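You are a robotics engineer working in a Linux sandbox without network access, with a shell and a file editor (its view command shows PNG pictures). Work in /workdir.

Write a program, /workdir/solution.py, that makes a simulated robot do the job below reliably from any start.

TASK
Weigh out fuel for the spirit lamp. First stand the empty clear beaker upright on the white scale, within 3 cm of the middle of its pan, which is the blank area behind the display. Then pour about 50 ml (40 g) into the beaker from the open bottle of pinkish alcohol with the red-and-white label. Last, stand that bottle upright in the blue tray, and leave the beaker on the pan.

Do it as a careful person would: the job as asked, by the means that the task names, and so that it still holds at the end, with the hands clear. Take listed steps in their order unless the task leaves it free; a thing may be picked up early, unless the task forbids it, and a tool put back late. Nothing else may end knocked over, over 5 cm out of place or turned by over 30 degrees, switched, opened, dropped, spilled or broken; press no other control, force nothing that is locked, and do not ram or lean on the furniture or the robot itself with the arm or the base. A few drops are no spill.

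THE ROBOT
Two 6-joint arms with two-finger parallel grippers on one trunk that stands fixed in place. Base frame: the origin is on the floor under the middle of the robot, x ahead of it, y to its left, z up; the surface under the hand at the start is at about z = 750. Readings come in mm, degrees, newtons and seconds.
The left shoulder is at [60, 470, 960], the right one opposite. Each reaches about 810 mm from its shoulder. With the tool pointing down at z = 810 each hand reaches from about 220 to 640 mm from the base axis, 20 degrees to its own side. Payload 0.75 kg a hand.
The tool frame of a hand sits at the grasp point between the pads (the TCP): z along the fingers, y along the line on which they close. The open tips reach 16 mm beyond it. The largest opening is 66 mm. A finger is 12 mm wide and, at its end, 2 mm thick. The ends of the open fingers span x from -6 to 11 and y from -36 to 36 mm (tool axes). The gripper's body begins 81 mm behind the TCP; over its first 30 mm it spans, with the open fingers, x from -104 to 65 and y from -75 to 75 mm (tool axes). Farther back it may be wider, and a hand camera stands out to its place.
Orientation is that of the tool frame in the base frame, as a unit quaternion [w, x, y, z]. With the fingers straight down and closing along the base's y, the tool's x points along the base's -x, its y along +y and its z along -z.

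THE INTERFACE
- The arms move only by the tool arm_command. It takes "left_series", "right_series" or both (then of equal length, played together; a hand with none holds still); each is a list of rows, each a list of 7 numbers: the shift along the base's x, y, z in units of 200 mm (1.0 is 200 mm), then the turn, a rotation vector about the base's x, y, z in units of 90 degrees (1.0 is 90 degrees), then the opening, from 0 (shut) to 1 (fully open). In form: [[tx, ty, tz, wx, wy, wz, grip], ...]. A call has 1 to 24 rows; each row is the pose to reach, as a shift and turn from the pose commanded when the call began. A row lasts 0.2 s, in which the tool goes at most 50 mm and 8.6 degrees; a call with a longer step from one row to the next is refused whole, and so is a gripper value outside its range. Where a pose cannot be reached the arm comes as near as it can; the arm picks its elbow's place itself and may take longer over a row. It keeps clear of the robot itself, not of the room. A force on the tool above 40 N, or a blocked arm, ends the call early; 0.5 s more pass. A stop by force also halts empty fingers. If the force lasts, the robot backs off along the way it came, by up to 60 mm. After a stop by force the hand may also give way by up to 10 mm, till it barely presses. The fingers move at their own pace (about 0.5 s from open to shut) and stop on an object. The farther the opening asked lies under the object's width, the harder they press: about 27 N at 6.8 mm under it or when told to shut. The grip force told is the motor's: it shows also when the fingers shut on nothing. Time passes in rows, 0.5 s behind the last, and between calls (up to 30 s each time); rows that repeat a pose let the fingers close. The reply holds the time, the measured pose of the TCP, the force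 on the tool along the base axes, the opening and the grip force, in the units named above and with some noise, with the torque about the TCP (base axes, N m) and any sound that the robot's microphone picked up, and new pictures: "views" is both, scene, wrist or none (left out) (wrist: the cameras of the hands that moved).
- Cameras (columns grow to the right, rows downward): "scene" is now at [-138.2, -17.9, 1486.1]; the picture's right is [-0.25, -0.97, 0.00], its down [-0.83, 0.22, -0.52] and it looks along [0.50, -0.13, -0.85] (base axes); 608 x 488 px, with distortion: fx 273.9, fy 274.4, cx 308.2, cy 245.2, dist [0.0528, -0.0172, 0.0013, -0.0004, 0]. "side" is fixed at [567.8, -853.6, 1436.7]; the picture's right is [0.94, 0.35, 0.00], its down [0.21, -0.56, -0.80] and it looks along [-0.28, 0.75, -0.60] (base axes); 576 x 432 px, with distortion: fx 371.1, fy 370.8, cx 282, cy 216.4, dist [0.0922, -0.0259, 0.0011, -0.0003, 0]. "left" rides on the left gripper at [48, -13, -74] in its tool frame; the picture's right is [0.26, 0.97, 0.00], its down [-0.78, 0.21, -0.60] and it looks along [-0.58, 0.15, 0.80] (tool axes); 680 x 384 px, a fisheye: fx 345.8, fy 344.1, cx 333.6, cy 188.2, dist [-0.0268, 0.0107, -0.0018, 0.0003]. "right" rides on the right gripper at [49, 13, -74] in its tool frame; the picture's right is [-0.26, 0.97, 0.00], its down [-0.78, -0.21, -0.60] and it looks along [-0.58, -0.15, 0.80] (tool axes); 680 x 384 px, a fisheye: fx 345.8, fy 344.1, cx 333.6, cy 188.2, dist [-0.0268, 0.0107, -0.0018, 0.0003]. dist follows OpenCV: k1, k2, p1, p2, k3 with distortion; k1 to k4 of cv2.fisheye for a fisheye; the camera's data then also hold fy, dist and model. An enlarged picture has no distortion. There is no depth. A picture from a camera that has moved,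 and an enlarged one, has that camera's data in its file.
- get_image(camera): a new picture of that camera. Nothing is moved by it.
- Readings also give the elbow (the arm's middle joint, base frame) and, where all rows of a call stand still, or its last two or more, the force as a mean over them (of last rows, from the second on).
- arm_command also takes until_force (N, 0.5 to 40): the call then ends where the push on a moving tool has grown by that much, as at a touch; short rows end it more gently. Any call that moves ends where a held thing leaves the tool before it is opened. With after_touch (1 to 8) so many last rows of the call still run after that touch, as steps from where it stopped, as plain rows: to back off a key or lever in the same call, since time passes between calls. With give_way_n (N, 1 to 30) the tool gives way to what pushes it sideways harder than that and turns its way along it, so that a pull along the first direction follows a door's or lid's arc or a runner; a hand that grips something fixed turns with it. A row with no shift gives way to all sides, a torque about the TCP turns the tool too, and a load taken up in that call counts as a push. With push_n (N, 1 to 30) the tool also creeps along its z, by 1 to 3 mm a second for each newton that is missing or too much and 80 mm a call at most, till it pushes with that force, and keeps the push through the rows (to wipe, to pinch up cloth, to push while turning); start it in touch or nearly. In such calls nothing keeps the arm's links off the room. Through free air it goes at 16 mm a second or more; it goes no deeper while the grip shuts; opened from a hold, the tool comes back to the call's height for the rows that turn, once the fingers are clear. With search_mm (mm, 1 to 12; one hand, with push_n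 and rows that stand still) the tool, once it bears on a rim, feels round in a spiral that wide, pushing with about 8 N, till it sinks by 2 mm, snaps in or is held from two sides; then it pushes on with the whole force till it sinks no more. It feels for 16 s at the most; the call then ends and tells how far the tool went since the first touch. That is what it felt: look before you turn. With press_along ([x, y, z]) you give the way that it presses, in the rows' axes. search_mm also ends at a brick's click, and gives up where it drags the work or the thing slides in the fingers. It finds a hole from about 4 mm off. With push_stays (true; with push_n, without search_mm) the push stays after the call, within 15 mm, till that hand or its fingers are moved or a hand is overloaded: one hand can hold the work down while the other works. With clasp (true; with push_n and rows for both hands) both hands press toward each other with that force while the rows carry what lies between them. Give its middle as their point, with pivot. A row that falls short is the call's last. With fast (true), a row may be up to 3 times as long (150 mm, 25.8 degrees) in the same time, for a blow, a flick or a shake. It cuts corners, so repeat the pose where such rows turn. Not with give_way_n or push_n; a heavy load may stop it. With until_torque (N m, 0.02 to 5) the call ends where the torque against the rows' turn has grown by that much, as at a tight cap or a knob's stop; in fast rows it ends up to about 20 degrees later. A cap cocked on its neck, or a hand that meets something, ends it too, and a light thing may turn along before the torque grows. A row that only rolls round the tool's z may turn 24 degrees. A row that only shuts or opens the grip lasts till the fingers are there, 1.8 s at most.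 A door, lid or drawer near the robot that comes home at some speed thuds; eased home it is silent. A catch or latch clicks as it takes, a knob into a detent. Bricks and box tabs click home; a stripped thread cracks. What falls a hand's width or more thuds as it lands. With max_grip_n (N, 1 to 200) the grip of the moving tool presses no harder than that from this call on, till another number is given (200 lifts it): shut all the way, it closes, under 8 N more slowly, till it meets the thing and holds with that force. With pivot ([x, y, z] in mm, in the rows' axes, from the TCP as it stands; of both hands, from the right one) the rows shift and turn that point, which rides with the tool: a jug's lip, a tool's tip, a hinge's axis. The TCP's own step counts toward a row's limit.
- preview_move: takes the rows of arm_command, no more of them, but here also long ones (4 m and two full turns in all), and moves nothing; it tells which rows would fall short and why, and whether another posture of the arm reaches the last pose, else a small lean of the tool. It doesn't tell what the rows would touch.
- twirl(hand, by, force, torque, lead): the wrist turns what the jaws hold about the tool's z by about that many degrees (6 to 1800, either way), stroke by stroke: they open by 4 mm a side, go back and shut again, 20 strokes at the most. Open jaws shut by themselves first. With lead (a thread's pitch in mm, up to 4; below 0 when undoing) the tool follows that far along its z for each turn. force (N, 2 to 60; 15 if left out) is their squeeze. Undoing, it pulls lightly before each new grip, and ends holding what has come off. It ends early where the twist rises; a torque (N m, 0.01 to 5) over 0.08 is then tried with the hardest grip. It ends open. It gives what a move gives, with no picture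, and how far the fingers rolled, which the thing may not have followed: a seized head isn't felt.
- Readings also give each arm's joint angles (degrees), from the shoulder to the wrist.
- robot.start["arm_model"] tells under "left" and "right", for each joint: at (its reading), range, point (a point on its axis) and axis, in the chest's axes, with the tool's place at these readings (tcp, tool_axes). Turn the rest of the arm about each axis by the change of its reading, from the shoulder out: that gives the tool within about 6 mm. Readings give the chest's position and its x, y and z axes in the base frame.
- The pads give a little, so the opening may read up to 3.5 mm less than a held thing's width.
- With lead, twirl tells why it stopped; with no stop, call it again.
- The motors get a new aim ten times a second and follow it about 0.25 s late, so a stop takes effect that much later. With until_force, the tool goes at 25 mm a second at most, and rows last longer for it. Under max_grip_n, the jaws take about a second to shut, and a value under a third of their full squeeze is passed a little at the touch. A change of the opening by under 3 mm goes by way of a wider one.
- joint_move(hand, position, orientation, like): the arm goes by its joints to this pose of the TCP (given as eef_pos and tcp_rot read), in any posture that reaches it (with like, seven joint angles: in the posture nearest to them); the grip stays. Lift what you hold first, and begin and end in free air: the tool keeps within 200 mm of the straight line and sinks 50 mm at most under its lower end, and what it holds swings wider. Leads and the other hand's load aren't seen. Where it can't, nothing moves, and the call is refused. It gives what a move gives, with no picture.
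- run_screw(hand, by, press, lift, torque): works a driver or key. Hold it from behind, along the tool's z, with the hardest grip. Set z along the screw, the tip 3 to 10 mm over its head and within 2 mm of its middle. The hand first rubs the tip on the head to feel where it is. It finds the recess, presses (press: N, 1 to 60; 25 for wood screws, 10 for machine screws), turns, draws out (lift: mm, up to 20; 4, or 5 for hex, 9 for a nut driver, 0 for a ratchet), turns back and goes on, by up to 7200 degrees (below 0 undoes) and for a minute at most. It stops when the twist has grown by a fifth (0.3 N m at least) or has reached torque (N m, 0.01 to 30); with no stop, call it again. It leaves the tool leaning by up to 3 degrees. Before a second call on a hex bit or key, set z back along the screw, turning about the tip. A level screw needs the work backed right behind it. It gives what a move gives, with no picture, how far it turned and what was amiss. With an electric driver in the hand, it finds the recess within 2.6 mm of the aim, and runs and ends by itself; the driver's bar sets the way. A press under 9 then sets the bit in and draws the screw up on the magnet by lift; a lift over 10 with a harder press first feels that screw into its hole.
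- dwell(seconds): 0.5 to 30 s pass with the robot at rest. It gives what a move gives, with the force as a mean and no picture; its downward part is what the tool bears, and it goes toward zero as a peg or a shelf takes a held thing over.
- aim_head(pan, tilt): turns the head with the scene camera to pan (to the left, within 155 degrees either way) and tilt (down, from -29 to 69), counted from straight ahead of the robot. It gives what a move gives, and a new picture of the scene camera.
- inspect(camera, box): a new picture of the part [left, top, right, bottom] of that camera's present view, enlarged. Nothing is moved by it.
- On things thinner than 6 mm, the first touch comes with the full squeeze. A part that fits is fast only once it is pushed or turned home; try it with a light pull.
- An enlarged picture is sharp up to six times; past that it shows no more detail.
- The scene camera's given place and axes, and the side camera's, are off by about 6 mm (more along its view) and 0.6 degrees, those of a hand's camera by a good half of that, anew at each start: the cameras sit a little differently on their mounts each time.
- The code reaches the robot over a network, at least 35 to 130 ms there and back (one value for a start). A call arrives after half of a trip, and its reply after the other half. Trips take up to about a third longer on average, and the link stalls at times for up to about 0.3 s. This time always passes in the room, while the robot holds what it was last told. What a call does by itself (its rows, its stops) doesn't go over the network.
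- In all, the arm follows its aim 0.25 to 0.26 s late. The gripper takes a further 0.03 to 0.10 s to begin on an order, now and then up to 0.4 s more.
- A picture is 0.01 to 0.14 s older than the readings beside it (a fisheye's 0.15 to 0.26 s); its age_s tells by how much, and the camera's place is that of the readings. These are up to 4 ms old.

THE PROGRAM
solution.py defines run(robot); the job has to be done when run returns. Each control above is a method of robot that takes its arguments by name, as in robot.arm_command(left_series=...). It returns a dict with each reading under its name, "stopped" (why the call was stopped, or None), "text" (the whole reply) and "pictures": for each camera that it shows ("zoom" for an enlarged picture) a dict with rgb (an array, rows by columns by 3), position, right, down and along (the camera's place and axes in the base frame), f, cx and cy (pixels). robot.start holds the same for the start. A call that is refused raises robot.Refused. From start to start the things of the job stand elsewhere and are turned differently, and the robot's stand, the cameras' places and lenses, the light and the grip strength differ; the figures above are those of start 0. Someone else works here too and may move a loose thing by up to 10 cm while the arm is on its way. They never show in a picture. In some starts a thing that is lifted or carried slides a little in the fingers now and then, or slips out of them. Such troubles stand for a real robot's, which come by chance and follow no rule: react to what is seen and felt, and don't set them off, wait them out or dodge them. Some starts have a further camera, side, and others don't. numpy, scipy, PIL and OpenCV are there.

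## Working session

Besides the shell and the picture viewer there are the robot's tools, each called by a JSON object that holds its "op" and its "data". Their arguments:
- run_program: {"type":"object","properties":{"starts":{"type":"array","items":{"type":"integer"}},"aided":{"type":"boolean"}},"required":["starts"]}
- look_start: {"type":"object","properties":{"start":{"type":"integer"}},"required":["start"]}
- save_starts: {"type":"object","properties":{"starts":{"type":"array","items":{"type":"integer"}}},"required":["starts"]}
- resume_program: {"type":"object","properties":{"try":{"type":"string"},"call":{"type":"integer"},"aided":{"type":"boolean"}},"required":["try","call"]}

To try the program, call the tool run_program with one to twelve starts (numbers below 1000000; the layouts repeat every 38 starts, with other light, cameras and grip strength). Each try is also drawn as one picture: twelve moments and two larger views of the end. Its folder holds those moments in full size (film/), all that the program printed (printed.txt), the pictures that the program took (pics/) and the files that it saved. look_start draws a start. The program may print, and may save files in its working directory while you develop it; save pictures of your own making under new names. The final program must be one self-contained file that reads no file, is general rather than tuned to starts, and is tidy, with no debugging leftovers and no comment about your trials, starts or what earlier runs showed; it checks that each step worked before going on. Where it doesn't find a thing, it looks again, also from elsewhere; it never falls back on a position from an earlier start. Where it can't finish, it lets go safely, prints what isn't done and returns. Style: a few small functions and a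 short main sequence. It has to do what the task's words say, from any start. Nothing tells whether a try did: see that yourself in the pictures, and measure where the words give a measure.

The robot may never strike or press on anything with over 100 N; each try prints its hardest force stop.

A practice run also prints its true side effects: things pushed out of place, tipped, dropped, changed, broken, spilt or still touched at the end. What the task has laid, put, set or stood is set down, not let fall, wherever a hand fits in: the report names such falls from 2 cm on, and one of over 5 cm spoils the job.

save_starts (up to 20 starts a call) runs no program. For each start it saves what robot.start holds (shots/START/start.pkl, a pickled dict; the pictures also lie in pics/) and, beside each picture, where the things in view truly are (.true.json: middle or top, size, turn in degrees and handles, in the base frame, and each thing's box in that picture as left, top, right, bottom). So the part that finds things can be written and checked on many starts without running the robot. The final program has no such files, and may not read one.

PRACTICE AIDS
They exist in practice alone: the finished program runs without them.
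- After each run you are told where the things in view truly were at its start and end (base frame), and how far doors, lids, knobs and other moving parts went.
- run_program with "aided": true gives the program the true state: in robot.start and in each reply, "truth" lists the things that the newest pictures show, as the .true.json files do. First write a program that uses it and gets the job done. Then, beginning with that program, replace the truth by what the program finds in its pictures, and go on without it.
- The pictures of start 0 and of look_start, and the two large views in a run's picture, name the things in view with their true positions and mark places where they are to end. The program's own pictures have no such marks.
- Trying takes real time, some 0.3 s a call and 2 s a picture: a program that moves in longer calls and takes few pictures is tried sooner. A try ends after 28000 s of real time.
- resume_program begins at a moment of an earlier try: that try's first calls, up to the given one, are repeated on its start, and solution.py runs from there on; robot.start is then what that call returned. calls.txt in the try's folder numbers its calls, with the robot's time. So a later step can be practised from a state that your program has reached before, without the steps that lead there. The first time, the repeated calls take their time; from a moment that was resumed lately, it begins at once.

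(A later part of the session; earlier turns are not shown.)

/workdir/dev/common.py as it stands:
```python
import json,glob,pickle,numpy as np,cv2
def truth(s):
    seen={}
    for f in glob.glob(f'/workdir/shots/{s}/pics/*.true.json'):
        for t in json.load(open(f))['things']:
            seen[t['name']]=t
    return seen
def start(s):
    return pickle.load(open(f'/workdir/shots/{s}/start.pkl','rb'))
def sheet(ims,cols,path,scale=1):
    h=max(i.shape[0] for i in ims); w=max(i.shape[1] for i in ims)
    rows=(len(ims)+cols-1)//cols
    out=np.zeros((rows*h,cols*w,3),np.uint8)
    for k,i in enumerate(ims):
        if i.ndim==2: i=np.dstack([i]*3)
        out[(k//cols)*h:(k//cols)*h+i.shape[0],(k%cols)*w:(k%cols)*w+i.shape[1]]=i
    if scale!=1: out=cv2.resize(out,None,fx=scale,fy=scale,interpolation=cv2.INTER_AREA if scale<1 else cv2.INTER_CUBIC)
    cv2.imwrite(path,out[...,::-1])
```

View /workdir/pics/sc0.png

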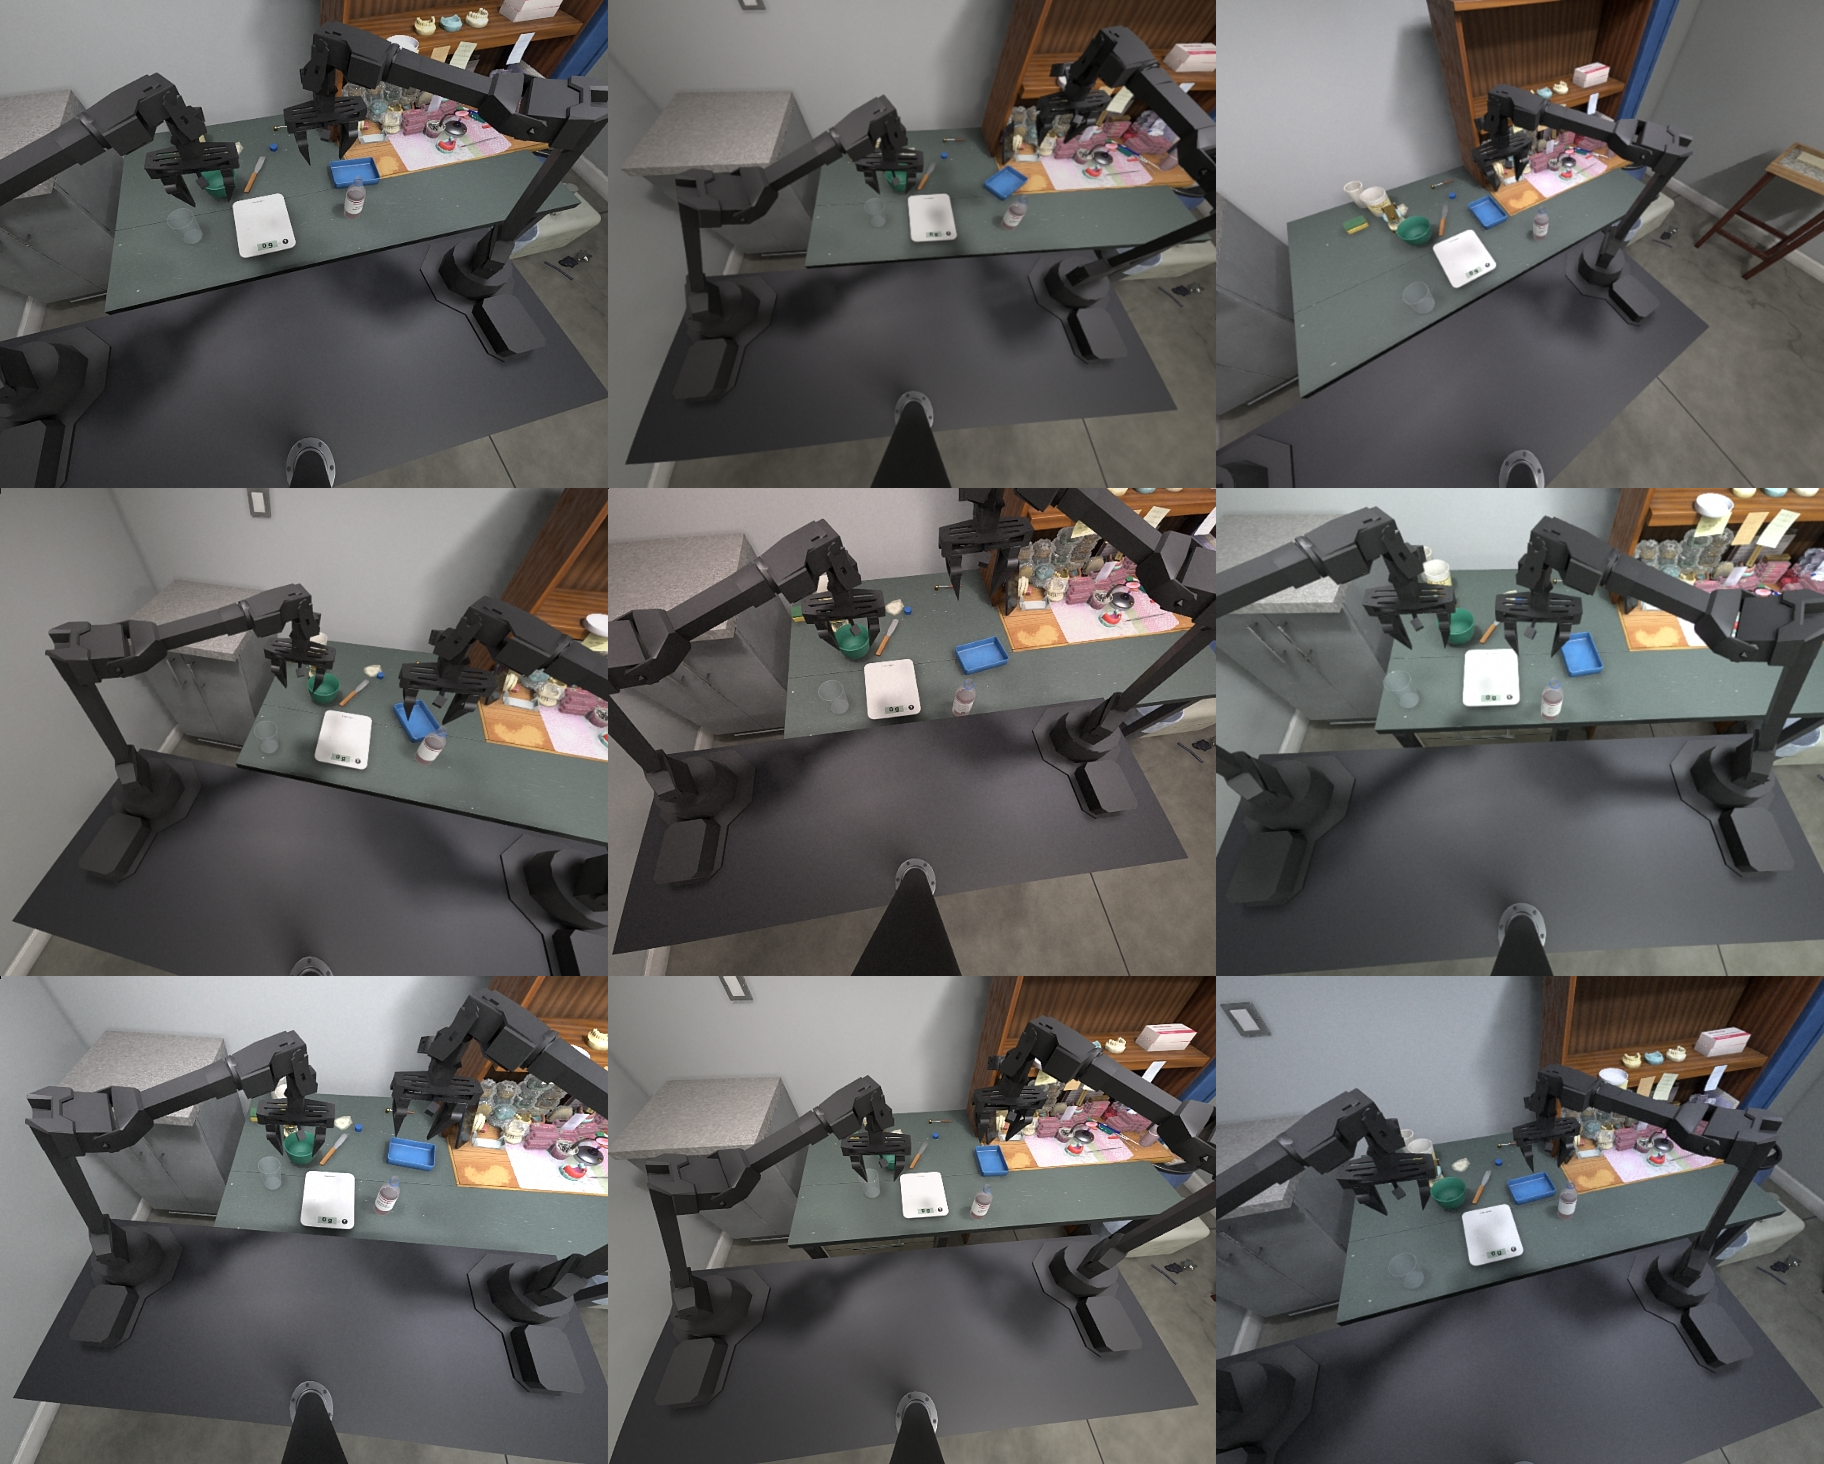

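View /workdir/pics/sc1.png

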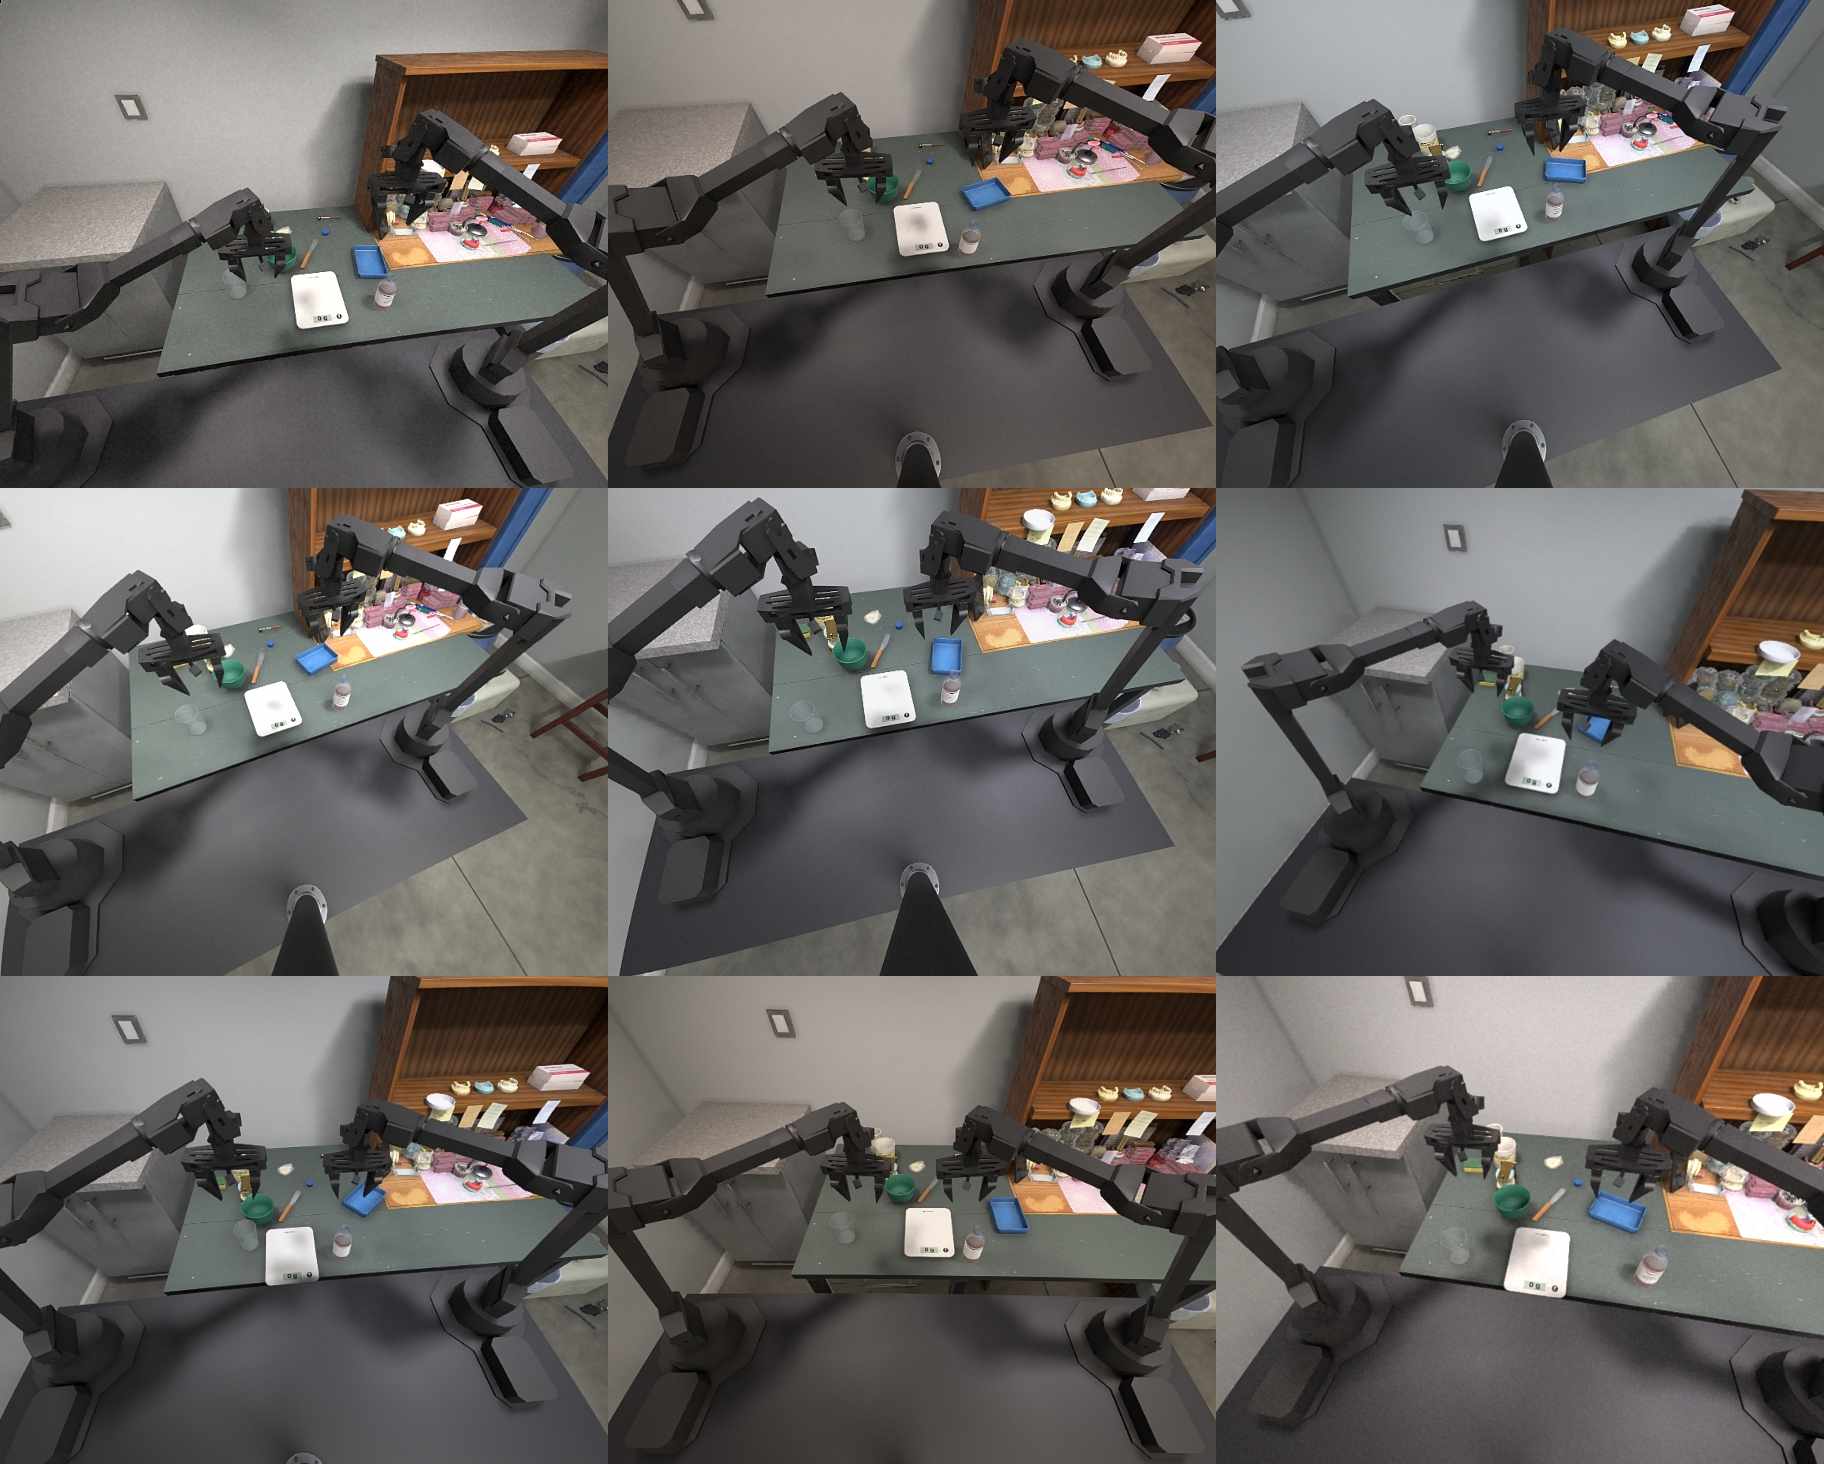

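```bash
cd /workdir; cat > solution.py <<'EOF'
import numpy as np, pickle
def run(robot):
    print(robot.start.keys())
    out=[]
    for cam,box in [('scene',[150,190,230,254]),('scene',[220,185,315,261]),('scene',[320,160,400,224]),('side',[260,240,330,320]),('side',[325,150,385,205]),('side',[300,290,400,390]),('left',[200,20,290,70]),('right',[190,70,290,175])]:
        r=robot.inspect(camera=cam,box=box)
        print(r['text'])
        p=r['pictures']['zoom']
        print({k:(v.shape if k=='rgb' else v) for k,v in p.items()})
    r=robot.aim_head(pan=0,tilt=55)
    print(r['text'])
    print(r.keys())
    r=robot.arm_command(right_series=[[0,0,0.1,0,0,0,1]]*3)
    print(r['text'])
    print(r.keys())
    r=robot.preview_move(right_series=[[0,0,0.1,0,-1,0,1]])
    print(r)
EOF
```

```text
(no output)
```

{"op": "run_program", "data": {"starts": [0], "aided": true}}

```text
start 0: the program ran to its end; ended at 3 s after 11 calls; force stops 0; side effects: none; picture: runs/002_start0/film.png
truly, at the start (base frame, mm): water beaker middle [416.0, 218.0, 798.0], turned 152.0 degrees; kitchen scale pan top [418.0, -2.0, 768.0], turned -90.0 degrees; alcohol bottle middle [379.0, -294.0, 829.0], turned -69.0 degrees; finished tray top [537.0, -354.0, 754.0], turned -96.0 degrees; kitchen scale tare button middle [314.0, -57.0, 769.0], slid to -0.0 (shut 0.0, open 2.0); kitchen scale middle [400.0, -2.0, 759.0], turned -90.0 degrees; green mixing bowl middle [580.0, 108.0, 788.0], turned -90.0 degrees; blue job tray middle [537.0, -354.0, 765.0], turned -96.0 degrees; plaster mixing spatula middle [633.0, -11.0, 755.0], turned -28.0 degrees
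truly, at the end (base frame, mm): water beaker middle [416.0, 218.0, 798.0], turned 152.0 degrees; kitchen scale pan top [418.0, -2.0, 768.0], turned -90.0 degrees; alcohol bottle middle [379.0, -294.0, 829.0], turned -69.0 degrees; finished tray top [537.0, -354.0, 754.0], turned -96.0 degrees; kitchen scale tare button middle [314.0, -57.0, 769.0], slid to -0.0 (shut 0.0, open 2.0); kitchen scale middle [400.0, -2.0, 759.0], turned -90.0 degrees; green mixing bowl middle [580.0, 108.0, 788.0], turned -90.0 degrees; blue job tray middle [537.0, -354.0, 765.0], turned -96.0 degrees; plaster mixing spatula middle [633.0, -11.0, 755.0], turned -28.0 degrees
truly, parts that move: kitchen scale tare button slides from 0 (shut) to 2 (open) mm: -0 at the start, -0 to -0 on the way, -0 at the end
6.0
left_grip_force: 0.1
left_joint angles: [60.7, 18.2, 0.0, 67.3, 0.1, 95.3, 60.6]
left_elbow: [133.8, 339.0, 1226.1]
right_eef_pos: [313.7, -164.4, 1091.9]
right_tcp_rot: [-0.003, 0.0, 1.0, -0.004]
right_ft_force: [-9.5, -11.0, -9.7]
right_mean force: [-9.74, -9.94, -9.45]
right_moment: [0.27, -0.2, -0.04]
right_finger_gap: 66.0
right_grip_force: 0.0
right_joint angles: [50.3, 8.3, 0.0, 73.5, 0.0, 98.8, 50.2]
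right_elbow: [124.9, -390.8, 1248.1]
right joints allow a turn about the tool's z of: [120.0, -220.0]
chest position: [0.0, -0.1, 959.9]
chest axes: [[1.0, 0.0, 0.0], [0.0, 1.0, 0.0], [0.0, 0.0, 1.0]]
head pan, tilt: [0.0, 54.9]
dict_keys(['stopped', 'text', 'clock', 'left_eef_pos', 'left_tcp_rot', 'left_ft_force', 'left_mean force', 'left_moment', 'left_finger_gap', 'left_grip_force', 'left_joint angles', 'left_elbow', 'right_eef_pos', 'right_tcp_rot', 'right_ft_force', 'right_mean force', 'right_moment', 'right_finger_gap', 'right_grip_force', 'right_joint angles', 'right_elbow', "right joints allow a turn about the tool's z of", 'chest position', 'chest axes', 'head pan, tilt', 'truth', 'pictures'])
{'stopped': None, 'text': 'every row is in reach', 'every row is in reach': '', 'truth': [{'name': 'water beaker', 'centre': [416.0, 218.0, 798.0], 'size': [72.0, 70.0, 95.0], 'yaw': 152.0, 'tilt': 0, 'foot_top_z': [750.0, 845.0]}, {'name': 'kitchen scale pan', 'top': [418.0, -2.0, 768.0], 'size': [146.0, 140.0], 'yaw': -90.0}, {'name': 'alcohol bottle', 'centre': [379.0, -294.0, 829.0], 'size': [56.0, 56.0, 158.0], 'yaw': -69.0, 'tilt': 0, 'foot_top_z': [750.0, 908.0]}, {'name': 'finished tray', 'top': [537.0, -354.0, 754.0], 'size': [154.0, 104.0], 'yaw': -96.0}, {'name': 'kitchen scale tare button', 'centre': [314.0, -57.0, 769.0], 'handles': [[314.0, -57.0, 771.0]], 'moves': 'slides', 'axis': [0.0, 0.0, -1.0], 'now': -0.0, 'shut_open': [0.0, 2.0]}, {'name': 'kitchen scale', 'centre': [400.0, -2.0, 759.0], 'size': [170.0, 220.0, 18.0], 'yaw': -90.0, 'tilt': 0, 'foot_top_z': [750.0, 768.0]}, {'name': 'green mixing bowl', 'centre': [580.0, 108.0, 788.0], 'size': [120.0, 117.0, 76.0], 'yaw': -90.0, 'tilt': 0, 'foot_top_z': [750.0, 826.0]}, {'name': 'blue job tray', 'centre':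 [537.0, -354.0, 765.0], 'size': [160.0, 110.0, 30.0], 'yaw': -96.0, 'tilt': 0, 'foot_top_z': [750.0, 780.0]}, {'name': 'plaster mixing spatula', 'centre': [633.0, -11.0, 755.0], 'size': [186.0, 22.0, 11.0], 'yaw': -28.0, 'tilt': 0, 'foot_top_z': [750.0, 761.0]}], 'pictures': {}}
```

```bash
cd /workdir; ls -R runs/002_start0; cat runs/002_start0/calls.txt; head -c 3500 runs/002_start0/printed.txt; cd dev; python3 -c "
from common import *
fs=sorted(glob.glob('/workdir/runs/002_start0/pics/*zoom*.png'))
sheet([cv2.imread(f)[...,::-1] for f in fs],4,'/workdir/pics/z.png',0.75)
print([cv2.imread(f).shape for f in fs])
"
```

```text
runs/002_start0:
calls.txt
film
film.png
pics
printed.txt
solution.py

runs/002_start0/film:
00_0s.png
01_0s.png
02_0s.png
03_2s.png
04_2s.png
05_2s.png
06_2s.png
07_2s.png
08_2s.png
09_3s.png
10_3s.png
11_3s.png

runs/002_start0/pics:
000_left.json
000_left.png
000_right.json
000_right.png
000_scene.json
000_scene.png
000_side.json
000_side.png
001_zoom.json
001_zoom.png
002_zoom.json
002_zoom.png
003_zoom.json
003_zoom.png
004_zoom.json
004_zoom.png
005_zoom.json
005_zoom.png
006_zoom.json
006_zoom.png
007_zoom.json
007_zoom.png
008_zoom.json
008_zoom.png
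009_scene.json
009_scene.png
1 0.1 s inspect
2 0.1 s inspect
3 0.2 s inspect
4 0.2 s inspect
5 0.3 s inspect
6 0.4 s inspect
7 0.4 s inspect
8 0.5 s inspect
9 1.7 s aim_head
10 2.9 s arm_command
11 2.9 s preview_move
dict_keys(['stopped', 'text', 'clock', 'left_eef_pos', 'left_tcp_rot', 'left_ft_force', 'left_moment', 'left_finger_gap', 'left_grip_force', 'left_joint angles', 'left_elbow', 'right_eef_pos', 'right_tcp_rot', 'right_ft_force', 'right_moment', 'right_finger_gap', 'right_grip_force', 'right_joint angles', 'right_elbow', 'chest position', 'chest axes', 'head pan, tilt', 'truth', 'pictures', 'arm_model'])
7.65 times; it has an f, cx and cy of its own
{'position': array([-138.2,  -17.9, 1486.1]), 'right': array([-0.2518, -0.9678,  0.    ]), 'down': array([-0.827 ,  0.2152, -0.5194]), 'along': array([ 0.5026, -0.1308, -0.8545]), 'f': 2096.5, 'cx': 1197.3, 'cy': 419.6, 'age_s': 0.045, 'rgb': (486, 608, 3)}
6.42 times; it has an f, cx and cy of its own
{'position': array([-138.2,  -17.9, 1486.1]), 'right': array([-0.2518, -0.9678,  0.    ]), 'down': array([-0.827 ,  0.2152, -0.5194]), 'along': array([ 0.5026, -0.1308, -0.8545]), 'f': 1757.6, 'cx': 563.3, 'cy': 385.0, 'age_s': 0.028, 'rgb': (486, 608, 3)}
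7.64 times; it has an f, cx and cy of its own
{'position': array([-138.1,  -17.9, 1486.1]), 'right': array([-0.2518, -0.9678,  0.    ]), 'down': array([-0.827 ,  0.2152, -0.5194]), 'along': array([ 0.5026, -0.1308, -0.8545]), 'f': 2091.3, 'cx': -89.5, 'cy': 647.0, 'age_s': 0.021, 'rgb': (486, 608, 3)}
5.49 times; it has an f, cx and cy of its own
{'position': array([ 567.8, -853.6, 1436.7]), 'right': array([0.9374, 0.3482, 0.    ]), 'down': array([ 0.2087, -0.562 , -0.8004]), 'along': array([-0.2787,  0.7503, -0.5995]), 'f': 2036.1, 'cx': 216.8, 'cy': -129.4, 'age_s': 0.064, 'rgb': (435, 576, 3)}
7.94 times; it has an f, cx and cy of its own
{'position': array([ 567.8, -853.6, 1436.7]), 'right': array([0.9374, 0.3482, 0.    ]), 'down': array([ 0.2087, -0.562 , -0.8004]), 'along': array([-0.2787,  0.7503, -0.5995]), 'f': 2946.2, 'cx': -288.5, 'cy': 525.5, 'age_s': 0.057, 'rgb': (435, 576, 3)}
4.46 times; it has an f, cx and cy of its own
{'position': array([ 567.8, -853.6, 1436.7]), 'right': array([0.9374, 0.3482, 0.    ]), 'down': array([ 0.2087, -0.562 , -0.8004]), 'along': array([-0.2787,  0.7503, -0.5995]), 'f': 1654.5, 'cx': -11.3, 'cy': -324.3, 'age_s': 0.051, 'rgb': (435, 576, 3)}
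6.18 times; it has an f, cx and cy of its own
{'position': array([ 230.6,   66.7, 1124.7]), 'right': array([-0.2552,  0.9668,  0.0133]), 'down': array([0.7801, 0.1977, 0.5937]), 'along': array([ 0.5714,  0.1619, -0.8046]), 'f': 2137.7, 'cx': 963.5, 'cy': 1335.5, 'age_s': 0.188, 'rgb': (680, 680, 3)}
5.69 times; it has an f, cx and cy of its own
{'position': array([ 266.5, -150. , 1146.2]), 'right': array([ 0.2534,  0.9673, -0.0095]), 'down': array([ 0.7798, -0.1985,  0.5937]), 'along': array([ 0.5724, -0.1578, -0.8046]), 'f': 1966.5, 'cx': 921.5, 'cy': 755.4, 'age_s': 0.24, 'rgb': (680, 680, 3)}
clock: 1.7
left_eef_pos: [278.6, 80.6, 1050.2]
left_tcp_rot: [-0.003, 0.001, 1.0, 0.006]
left_ft_force: [0.7, -2.6, 1.5]
left_moment: [0.23, 0.16, -0.06]
left_finger_gap: 66.0
left_grip_force: 0.1
left_joint angles: [60.7, 18.2, 0.0, 67.3, 0.1, 95.3, 60.6]
left_elbow: [133.8, 339.0, 1226.1]
right_eef_pos: [314.6, -162.5, 1071.5]
right_tcp_rot: [-0.003, -0.001, 1.0, -0.004]
right_ft_force: [-1.1, -1.9, -0.5]
right_moment: [-0.04, 0.05, 0.0]
right_finger_gap: 66.0
right_grip_force: 0.0
right_joint angles: [50.4, 8.3, 0.0, 77.3, 0.0, 95.0, 50.2]
right_elbow: [124.9, -390.8, 1248.1]
chest position: [0.0, -0.1, 959.9]
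chest axes: [[1.0, 0.0, 0.0], [0.0, 1.0, 0.0], [0.0, 0.0,[(486, 608, 3), (486, 608, 3), (486, 608, 3), (435, 576, 3), (435, 576, 3), (435, 576, 3), (680, 680, 3), (680, 680, 3)]
```

View /workdir/pics/z.png

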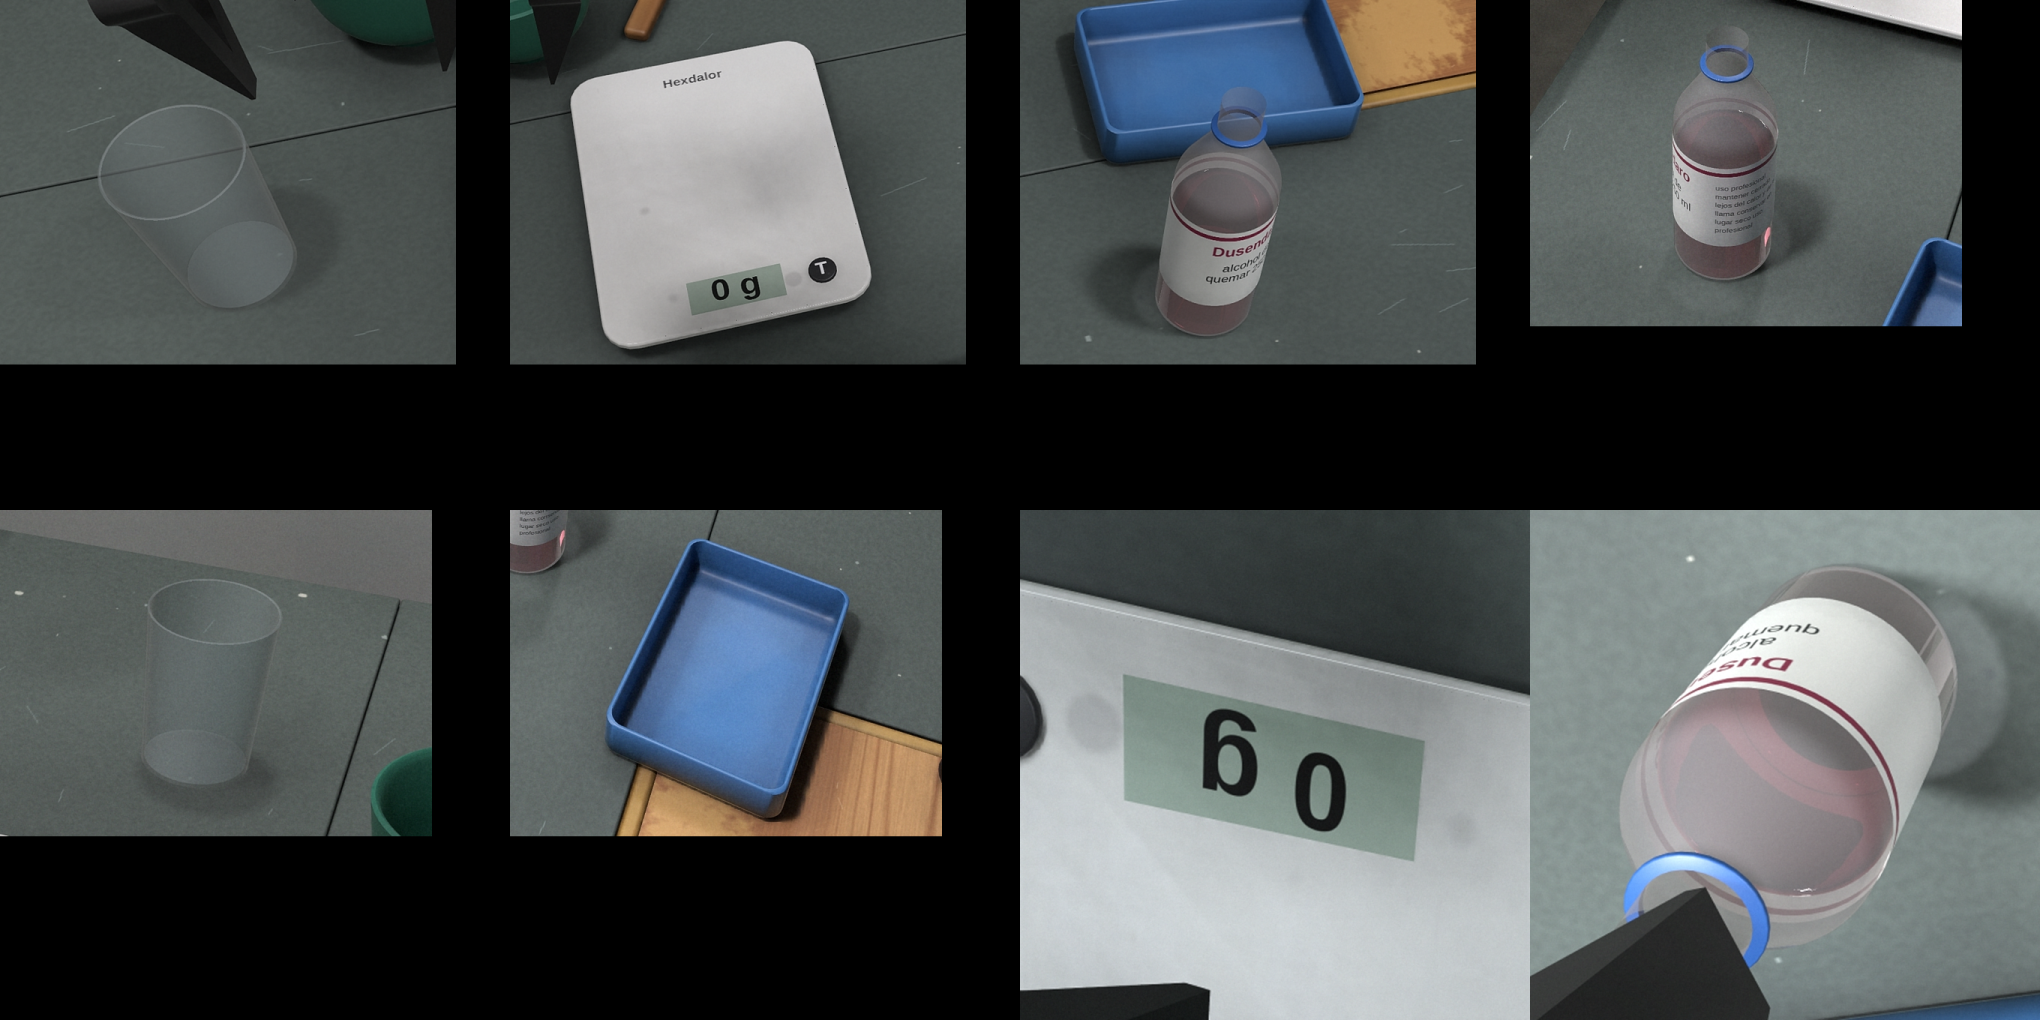

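```bash
cd /workdir/dev; cat > kin.py <<'EOF'
import numpy as np
from scipy.spatial.transform import Rotation as Rot
from common import *
UP=np.array([0,0,1.])
def fk(m,q):
    R=np.eye(3); t=np.zeros(3)
    pts=[]
    for a,p,ax,qq in zip(m['at'],m['point'],m['axis'],q):
        p=np.array(p); ax=np.array(ax)
        pts.append(R@p+t)
        if not ax.any(): continue
        r=Rot.from_rotvec(ax/np.linalg.norm(ax)*np.radians(qq-a)).as_matrix()
        t=R@(p-r@p)+t; R=R@r
    return R@np.array(m['tcp'])+t+[0,0,960], R@np.array(m['tool_axes']).T, np.array(pts)+[0,0,960]
def ik(m,pos,rot,q0):
    from scipy.optimize import least_squares
    def f(x):
        p,R,_=fk(m,np.insert(x,2,0))
        return np.r_[p-pos,200*Rot.from_matrix(R@rot.T).as_rotvec()]
    r=least_squares(f,np.delete(q0,2))
    return np.insert(r.x,2,0),np.linalg.norm(r.fun)
def side_grip(az,pitch):
    a,p=np.radians([az,pitch]); u=np.array([np.cos(a),np.sin(a),0])
    z=np.cos(p)*u-np.sin(p)*UP; y=np.cross(UP,u); return np.c_[np.cross(y,z),y,z]
if __name__=='__main__':
    np.set_printoptions(precision=0,suppress=True,linewidth=200)
    m=start(0)['arm_model']['right']
    print(fk(m,[0,0,0,90,0,0,0]))
    print(fk(start(0)['arm_model']['left'],[0,0,0,90,0,0,0]))
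    for s in range(20):
        t=truth(s); b=np.array(t['alcohol bottle']['centre']); b[2]=822
        sh=np.array([60,-470,960]); az=np.degrees(np.arctan2(*(b-sh)[1::-1]))
        R=side_grip(az,30)
        q,e=ik(m,b,R,[az,10,0,140,0,-50,0]); q2,e2=ik(m,b-70*R[:,2],R,q)
        tr=np.array(t['finished tray']['top']); tr[2]=826; az2=np.degrees(np.arctan2(*(tr-sh)[1::-1]))
        q3,e3=ik(m,tr,side_grip(az2,30),[az2,10,0,140,0,-50,0])
        pan=np.array(t['kitchen scale pan']['top'])+[0,0,125]
        az3=np.degrees(np.arctan2(*(pan-sh)[1::-1]))+10
        out=[]
        for tilt in (0,60,85):
            u=np.array([np.cos(np.radians(az3)),np.sin(np.radians(az3)),0]); T=Rot.from_rotvec(-u*np.radians(tilt)).as_matrix()
            out.append(ik(m,pan-T@UP*86-np.cross(UP,u)*(70 if tilt==0 else 10),T@side_grip(az3,30),[az3,10,0,140,0,-50,0])[0])
        print(s,round(np.linalg.norm((b-sh)[:2])),q,q2,'tray',q3,'pour',*out)
EOF
python3 kin.py
```

```text
(array([ 619., -470., 1260.]), array([[ 0., -0.,  1.],
       [ 0.,  1.,  0.],
       [-1.,  0.,  0.]]), array([[  60., -470.,  912.],
       [  60., -470.,  960.],
       [  60., -470.,  960.],
       [ 120., -470., 1260.],
       [ 320., -470., 1260.],
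       [ 420., -470., 1260.],
       [ 524., -470., 1260.]]))
(array([ 619.,  470., 1260.]), array([[ 0., -0.,  1.],
       [-0.,  1.,  0.],
       [-1., -0.,  0.]]), array([[  60.,  470.,  912.],
       [  60.,  470.,  960.],
       [  60.,  470.,  960.],
       [ 120.,  470., 1260.],
       [ 320.,  470., 1260.],
       [ 420.,  470., 1260.],
       [ 524.,  470., 1260.]]))
0 364 [ 29.  20.   0. 154.   0. -54.  -0.] [ 29.   5.   0. 166.   0. -51.  -0.] tray [ 14.  28.   0. 128.   0. -35.  -0.] pour [ 40.  43.   0.  97. -49. -26.  34.] [ 49.  42.   0. 102.  19. -41. -75.] [ 49.  43.   0. 102.  20. -54. -97.]
1 294 [ 12.  21.   0. 167.   0. -68.  -0.] [ 12.   3.   0. 180.   0. -63.  -0.] tray [  3.  28.   0. 127.   0. -35.  -0.] pour [ 29.  35.   0. 117. -40. -36.  20.] [ 40.  34.   0. 123.  14. -53. -69.] [ 40.  35.   0. 123.  17. -66. -92.]
2 277 [  6.  22.   0. 170.   0. -72.  -0.] [  6.   5.   0. 183.   0. -67.  -0.] tray [ 17.  31.   0. 120.   0. -31.  -0.] pour [ 27.  34.   0. 120. -39. -38.  19.] [ 38.  33.   0. 126.  14. -55. -69.] [ 39.  34.   0. 126.  17. -68. -91.]
3 396 [ 35.  22.   0. 147.   0. -49.  -0.] [ 35.   7.   0. 160.   0. -48.  -0.] tray [ 28.  31.   0. 118.   0. -30.  -0.] pour [ 41.  45.   0.  92. -53. -25.  38.] [ 50.  44.   0.  98.  20. -39. -76.] [ 50.  44.   0.  98.  21. -52. -98.]
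4 315 [ 55.  20.   0. 163.   0. -63.  -0.] [ 55.   3.   0. 176.   0. -59.  -0.] tray [ 21.  21.   0. 146.   0. -47.  -0.] pour [ 43.  41.   0. 103. -45. -29.  29.] [ 53.  39.   0. 109.  17. -45. -73.] [ 53.  40.   0. 109.  19. -58. -95.]
5 441 [ 55.  25.   0. 138.   0. -43.  -0.] [ 55.  11.   0. 151.   0. -42.  -0.] tray [ 28.  31.   0. 119.   0. -30.  -0.] pour [ 42.  55.   0.  70. -78. -18.  67.] [ 50.  53.   0.  78.  28. -28. -85.] [  50.   53.    0.   77.   26.  -41. -105.]
6 392 [ 46.  22.   0. 148.   0. -50.  -0.] [ 46.   7.   0. 161.   0. -48.  -0.] tray [ 19.  32.   0. 117.   0. -29.  -0.] pour [ 42.  39.   0. 106. -44. -31.  27.] [ 52.  38.   0. 112.  17. -46. -72.] [ 52.  39.   0. 112.  19. -59. -95.]
7 338 [ 33.  20.   0. 159.   0. -59.  -0.] [ 33.   4.   0. 172.   0. -55.  -0.] tray [  7.  33.   0. 115.   0. -28.  -0.] pour [ 29.  40.   0. 105. -44. -30.  28.] [ 39.  39.   0. 111.  17. -46. -72.] [ 39.  39.   0. 111.  19. -59. -95.]
8 387 [ 22.  21.   0. 149.   0. -51.  -0.] [ 22.   7.   0. 162.   0. -49.  -0.] tray [ 24.  34.   0. 113.   0. -27.  -0.] pour [ 35.  39.   0. 107. -43. -31.  26.] [ 45.  38.   0. 113.  17. -47. -72.] [ 45.  39.   0. 112.  19. -60. -95.]
9 310 [ 22.  20.   0. 164.   0. -64.  -0.] [ 22.   3.   0. 177.   0. -59.  -0.] tray [ 11.  28.   0. 128.   0. -35.  -0.] pour [ 26.  33.   0. 121. -39. -38.  18.] [ 38.  33.   0. 127.  14. -55. -68.] [ 38.  34.   0. 126.  16. -68. -91.]
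10 319 [ 45.  20.   0. 162.   0. -62.  -0.] [ 45.   3.   0. 175.   0. -58.  -0.] tray [ 11.  26.   0. 133.   0. -38.  -0.] pour [ 30.  35.   0. 116. -40. -35.  21.] [ 41.  35.   0. 121.  15. -52. -70.] [ 41.  36.   0. 121.  17. -65. -92.]
11 368 [ 29.  21.   0. 153.   0. -54.  -0.] [ 29.   5.   0. 166.   0. -51.  -0.] tray [  6.  30.   0. 121.   0. -31.  -0.] pour [ 28.  39.   0. 107. -44. -31.  27.] [ 38.  38.   0. 112.  17. -47. -72.] [ 38.  39.   0. 112.  19. -60. -95.]
12 290 [ 25.  21.   0. 168.   0. -69.  -0.] [ 25.   3.   0. 181.   0. -64.  -0.] tray [ 13.  31.   0. 119.   0. -30.  -0.] pour [ 31.  36.   0. 115. -41. -35.  22.] [ 42.  35.   0. 120.  15. -51. -70.] [ 42.  36.   0. 120.  17. -64. -93.]
13 356 [ 46.  20.   0. 155.   0. -55.  -0.] [ 46.   5.   0. 168.   0. -52.  -0.] tray [ 26.  27.   0. 128.   0. -36.  -0.] pour [ 43.  41.   0. 103. -45. -29.  29.] [ 52.  39.   0. 109.  17. -45. -73.] [ 53.  40.   0. 109.  19. -58. -96.]
14 488 [ 57.  28.   0. 128.   0. -36.  -0.] [ 57.  15.   0. 142.   0. -37.  -0.] tray [34. 49.  0. 79.  0. -8. -0.] pour [ 47.  56.   0.  69. -80. -18.  69.] [ 55.  53.   0.  77.  29. -28. -86.] [  55.   54.    0.   76.   27.  -41. -106.]
15 389 [ 51.  21.   0. 149.   0. -50.  -0.] [ 51.   7.   0. 162.   0. -48.  -0.] tray [ 18.  30.   0. 122.   0. -32.  -0.] pour [ 45.  39.   0. 108. -43. -32.  26.] [ 55.  37.   0. 114.  16. -47. -72.] [ 56.  38.   0. 113.  18. -60. -94.]
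16 407 [ 45.  22.   0. 145.   0. -47.  -0.] [ 45.   8.   0. 158.   0. -46.  -0.] tray [ 15.  27.   0. 129.   0. -36.  -0.] pour [ 33.  44.   0.  96. -49. -26.  34.] [ 42.  42.   0. 102.  19. -41. -75.] [ 43.  43.   0. 102.  20. -54. -97.]
17 335 [ 41.  20.   0. 159.   0. -59.  -0.] [ 41.   3.   0. 172.   0. -55.  -0.] tray [ 31.  35.   0. 111.   0. -26.  -0.] pour [ 49.  44.   0.  96. -50. -26.  34.] [ 58.  42.   0. 102.  19. -41. -75.] [ 58.  43.   0. 102.  20. -54. -97.]
18 376 [ 39.  21.   0. 151.   0. -52.  -0.] [ 39.   6.   0. 164.   0. -50.  -0.] tray [ 27.  35.   0. 109.   0. -25.  -0.] pour [ 39.  43.   0.  98. -49. -27.  33.] [ 48.  41.   0. 104.  19. -42. -74.] [ 49.  42.   0. 104.  20. -55. -97.]
19 367 [ 44.  21.   0. 153.   0. -54.  -0.] [ 44.   5.   0. 166.   0. -51.  -0.] tray [ 22.  32.   0. 118.   0. -29.  -0.] pour [ 33.  44.   0.  96. -50. -26.  35.] [ 42.  42.   0. 102.  19. -41. -75.] [ 43.  43.   0. 102.  20. -54. -97.]
```

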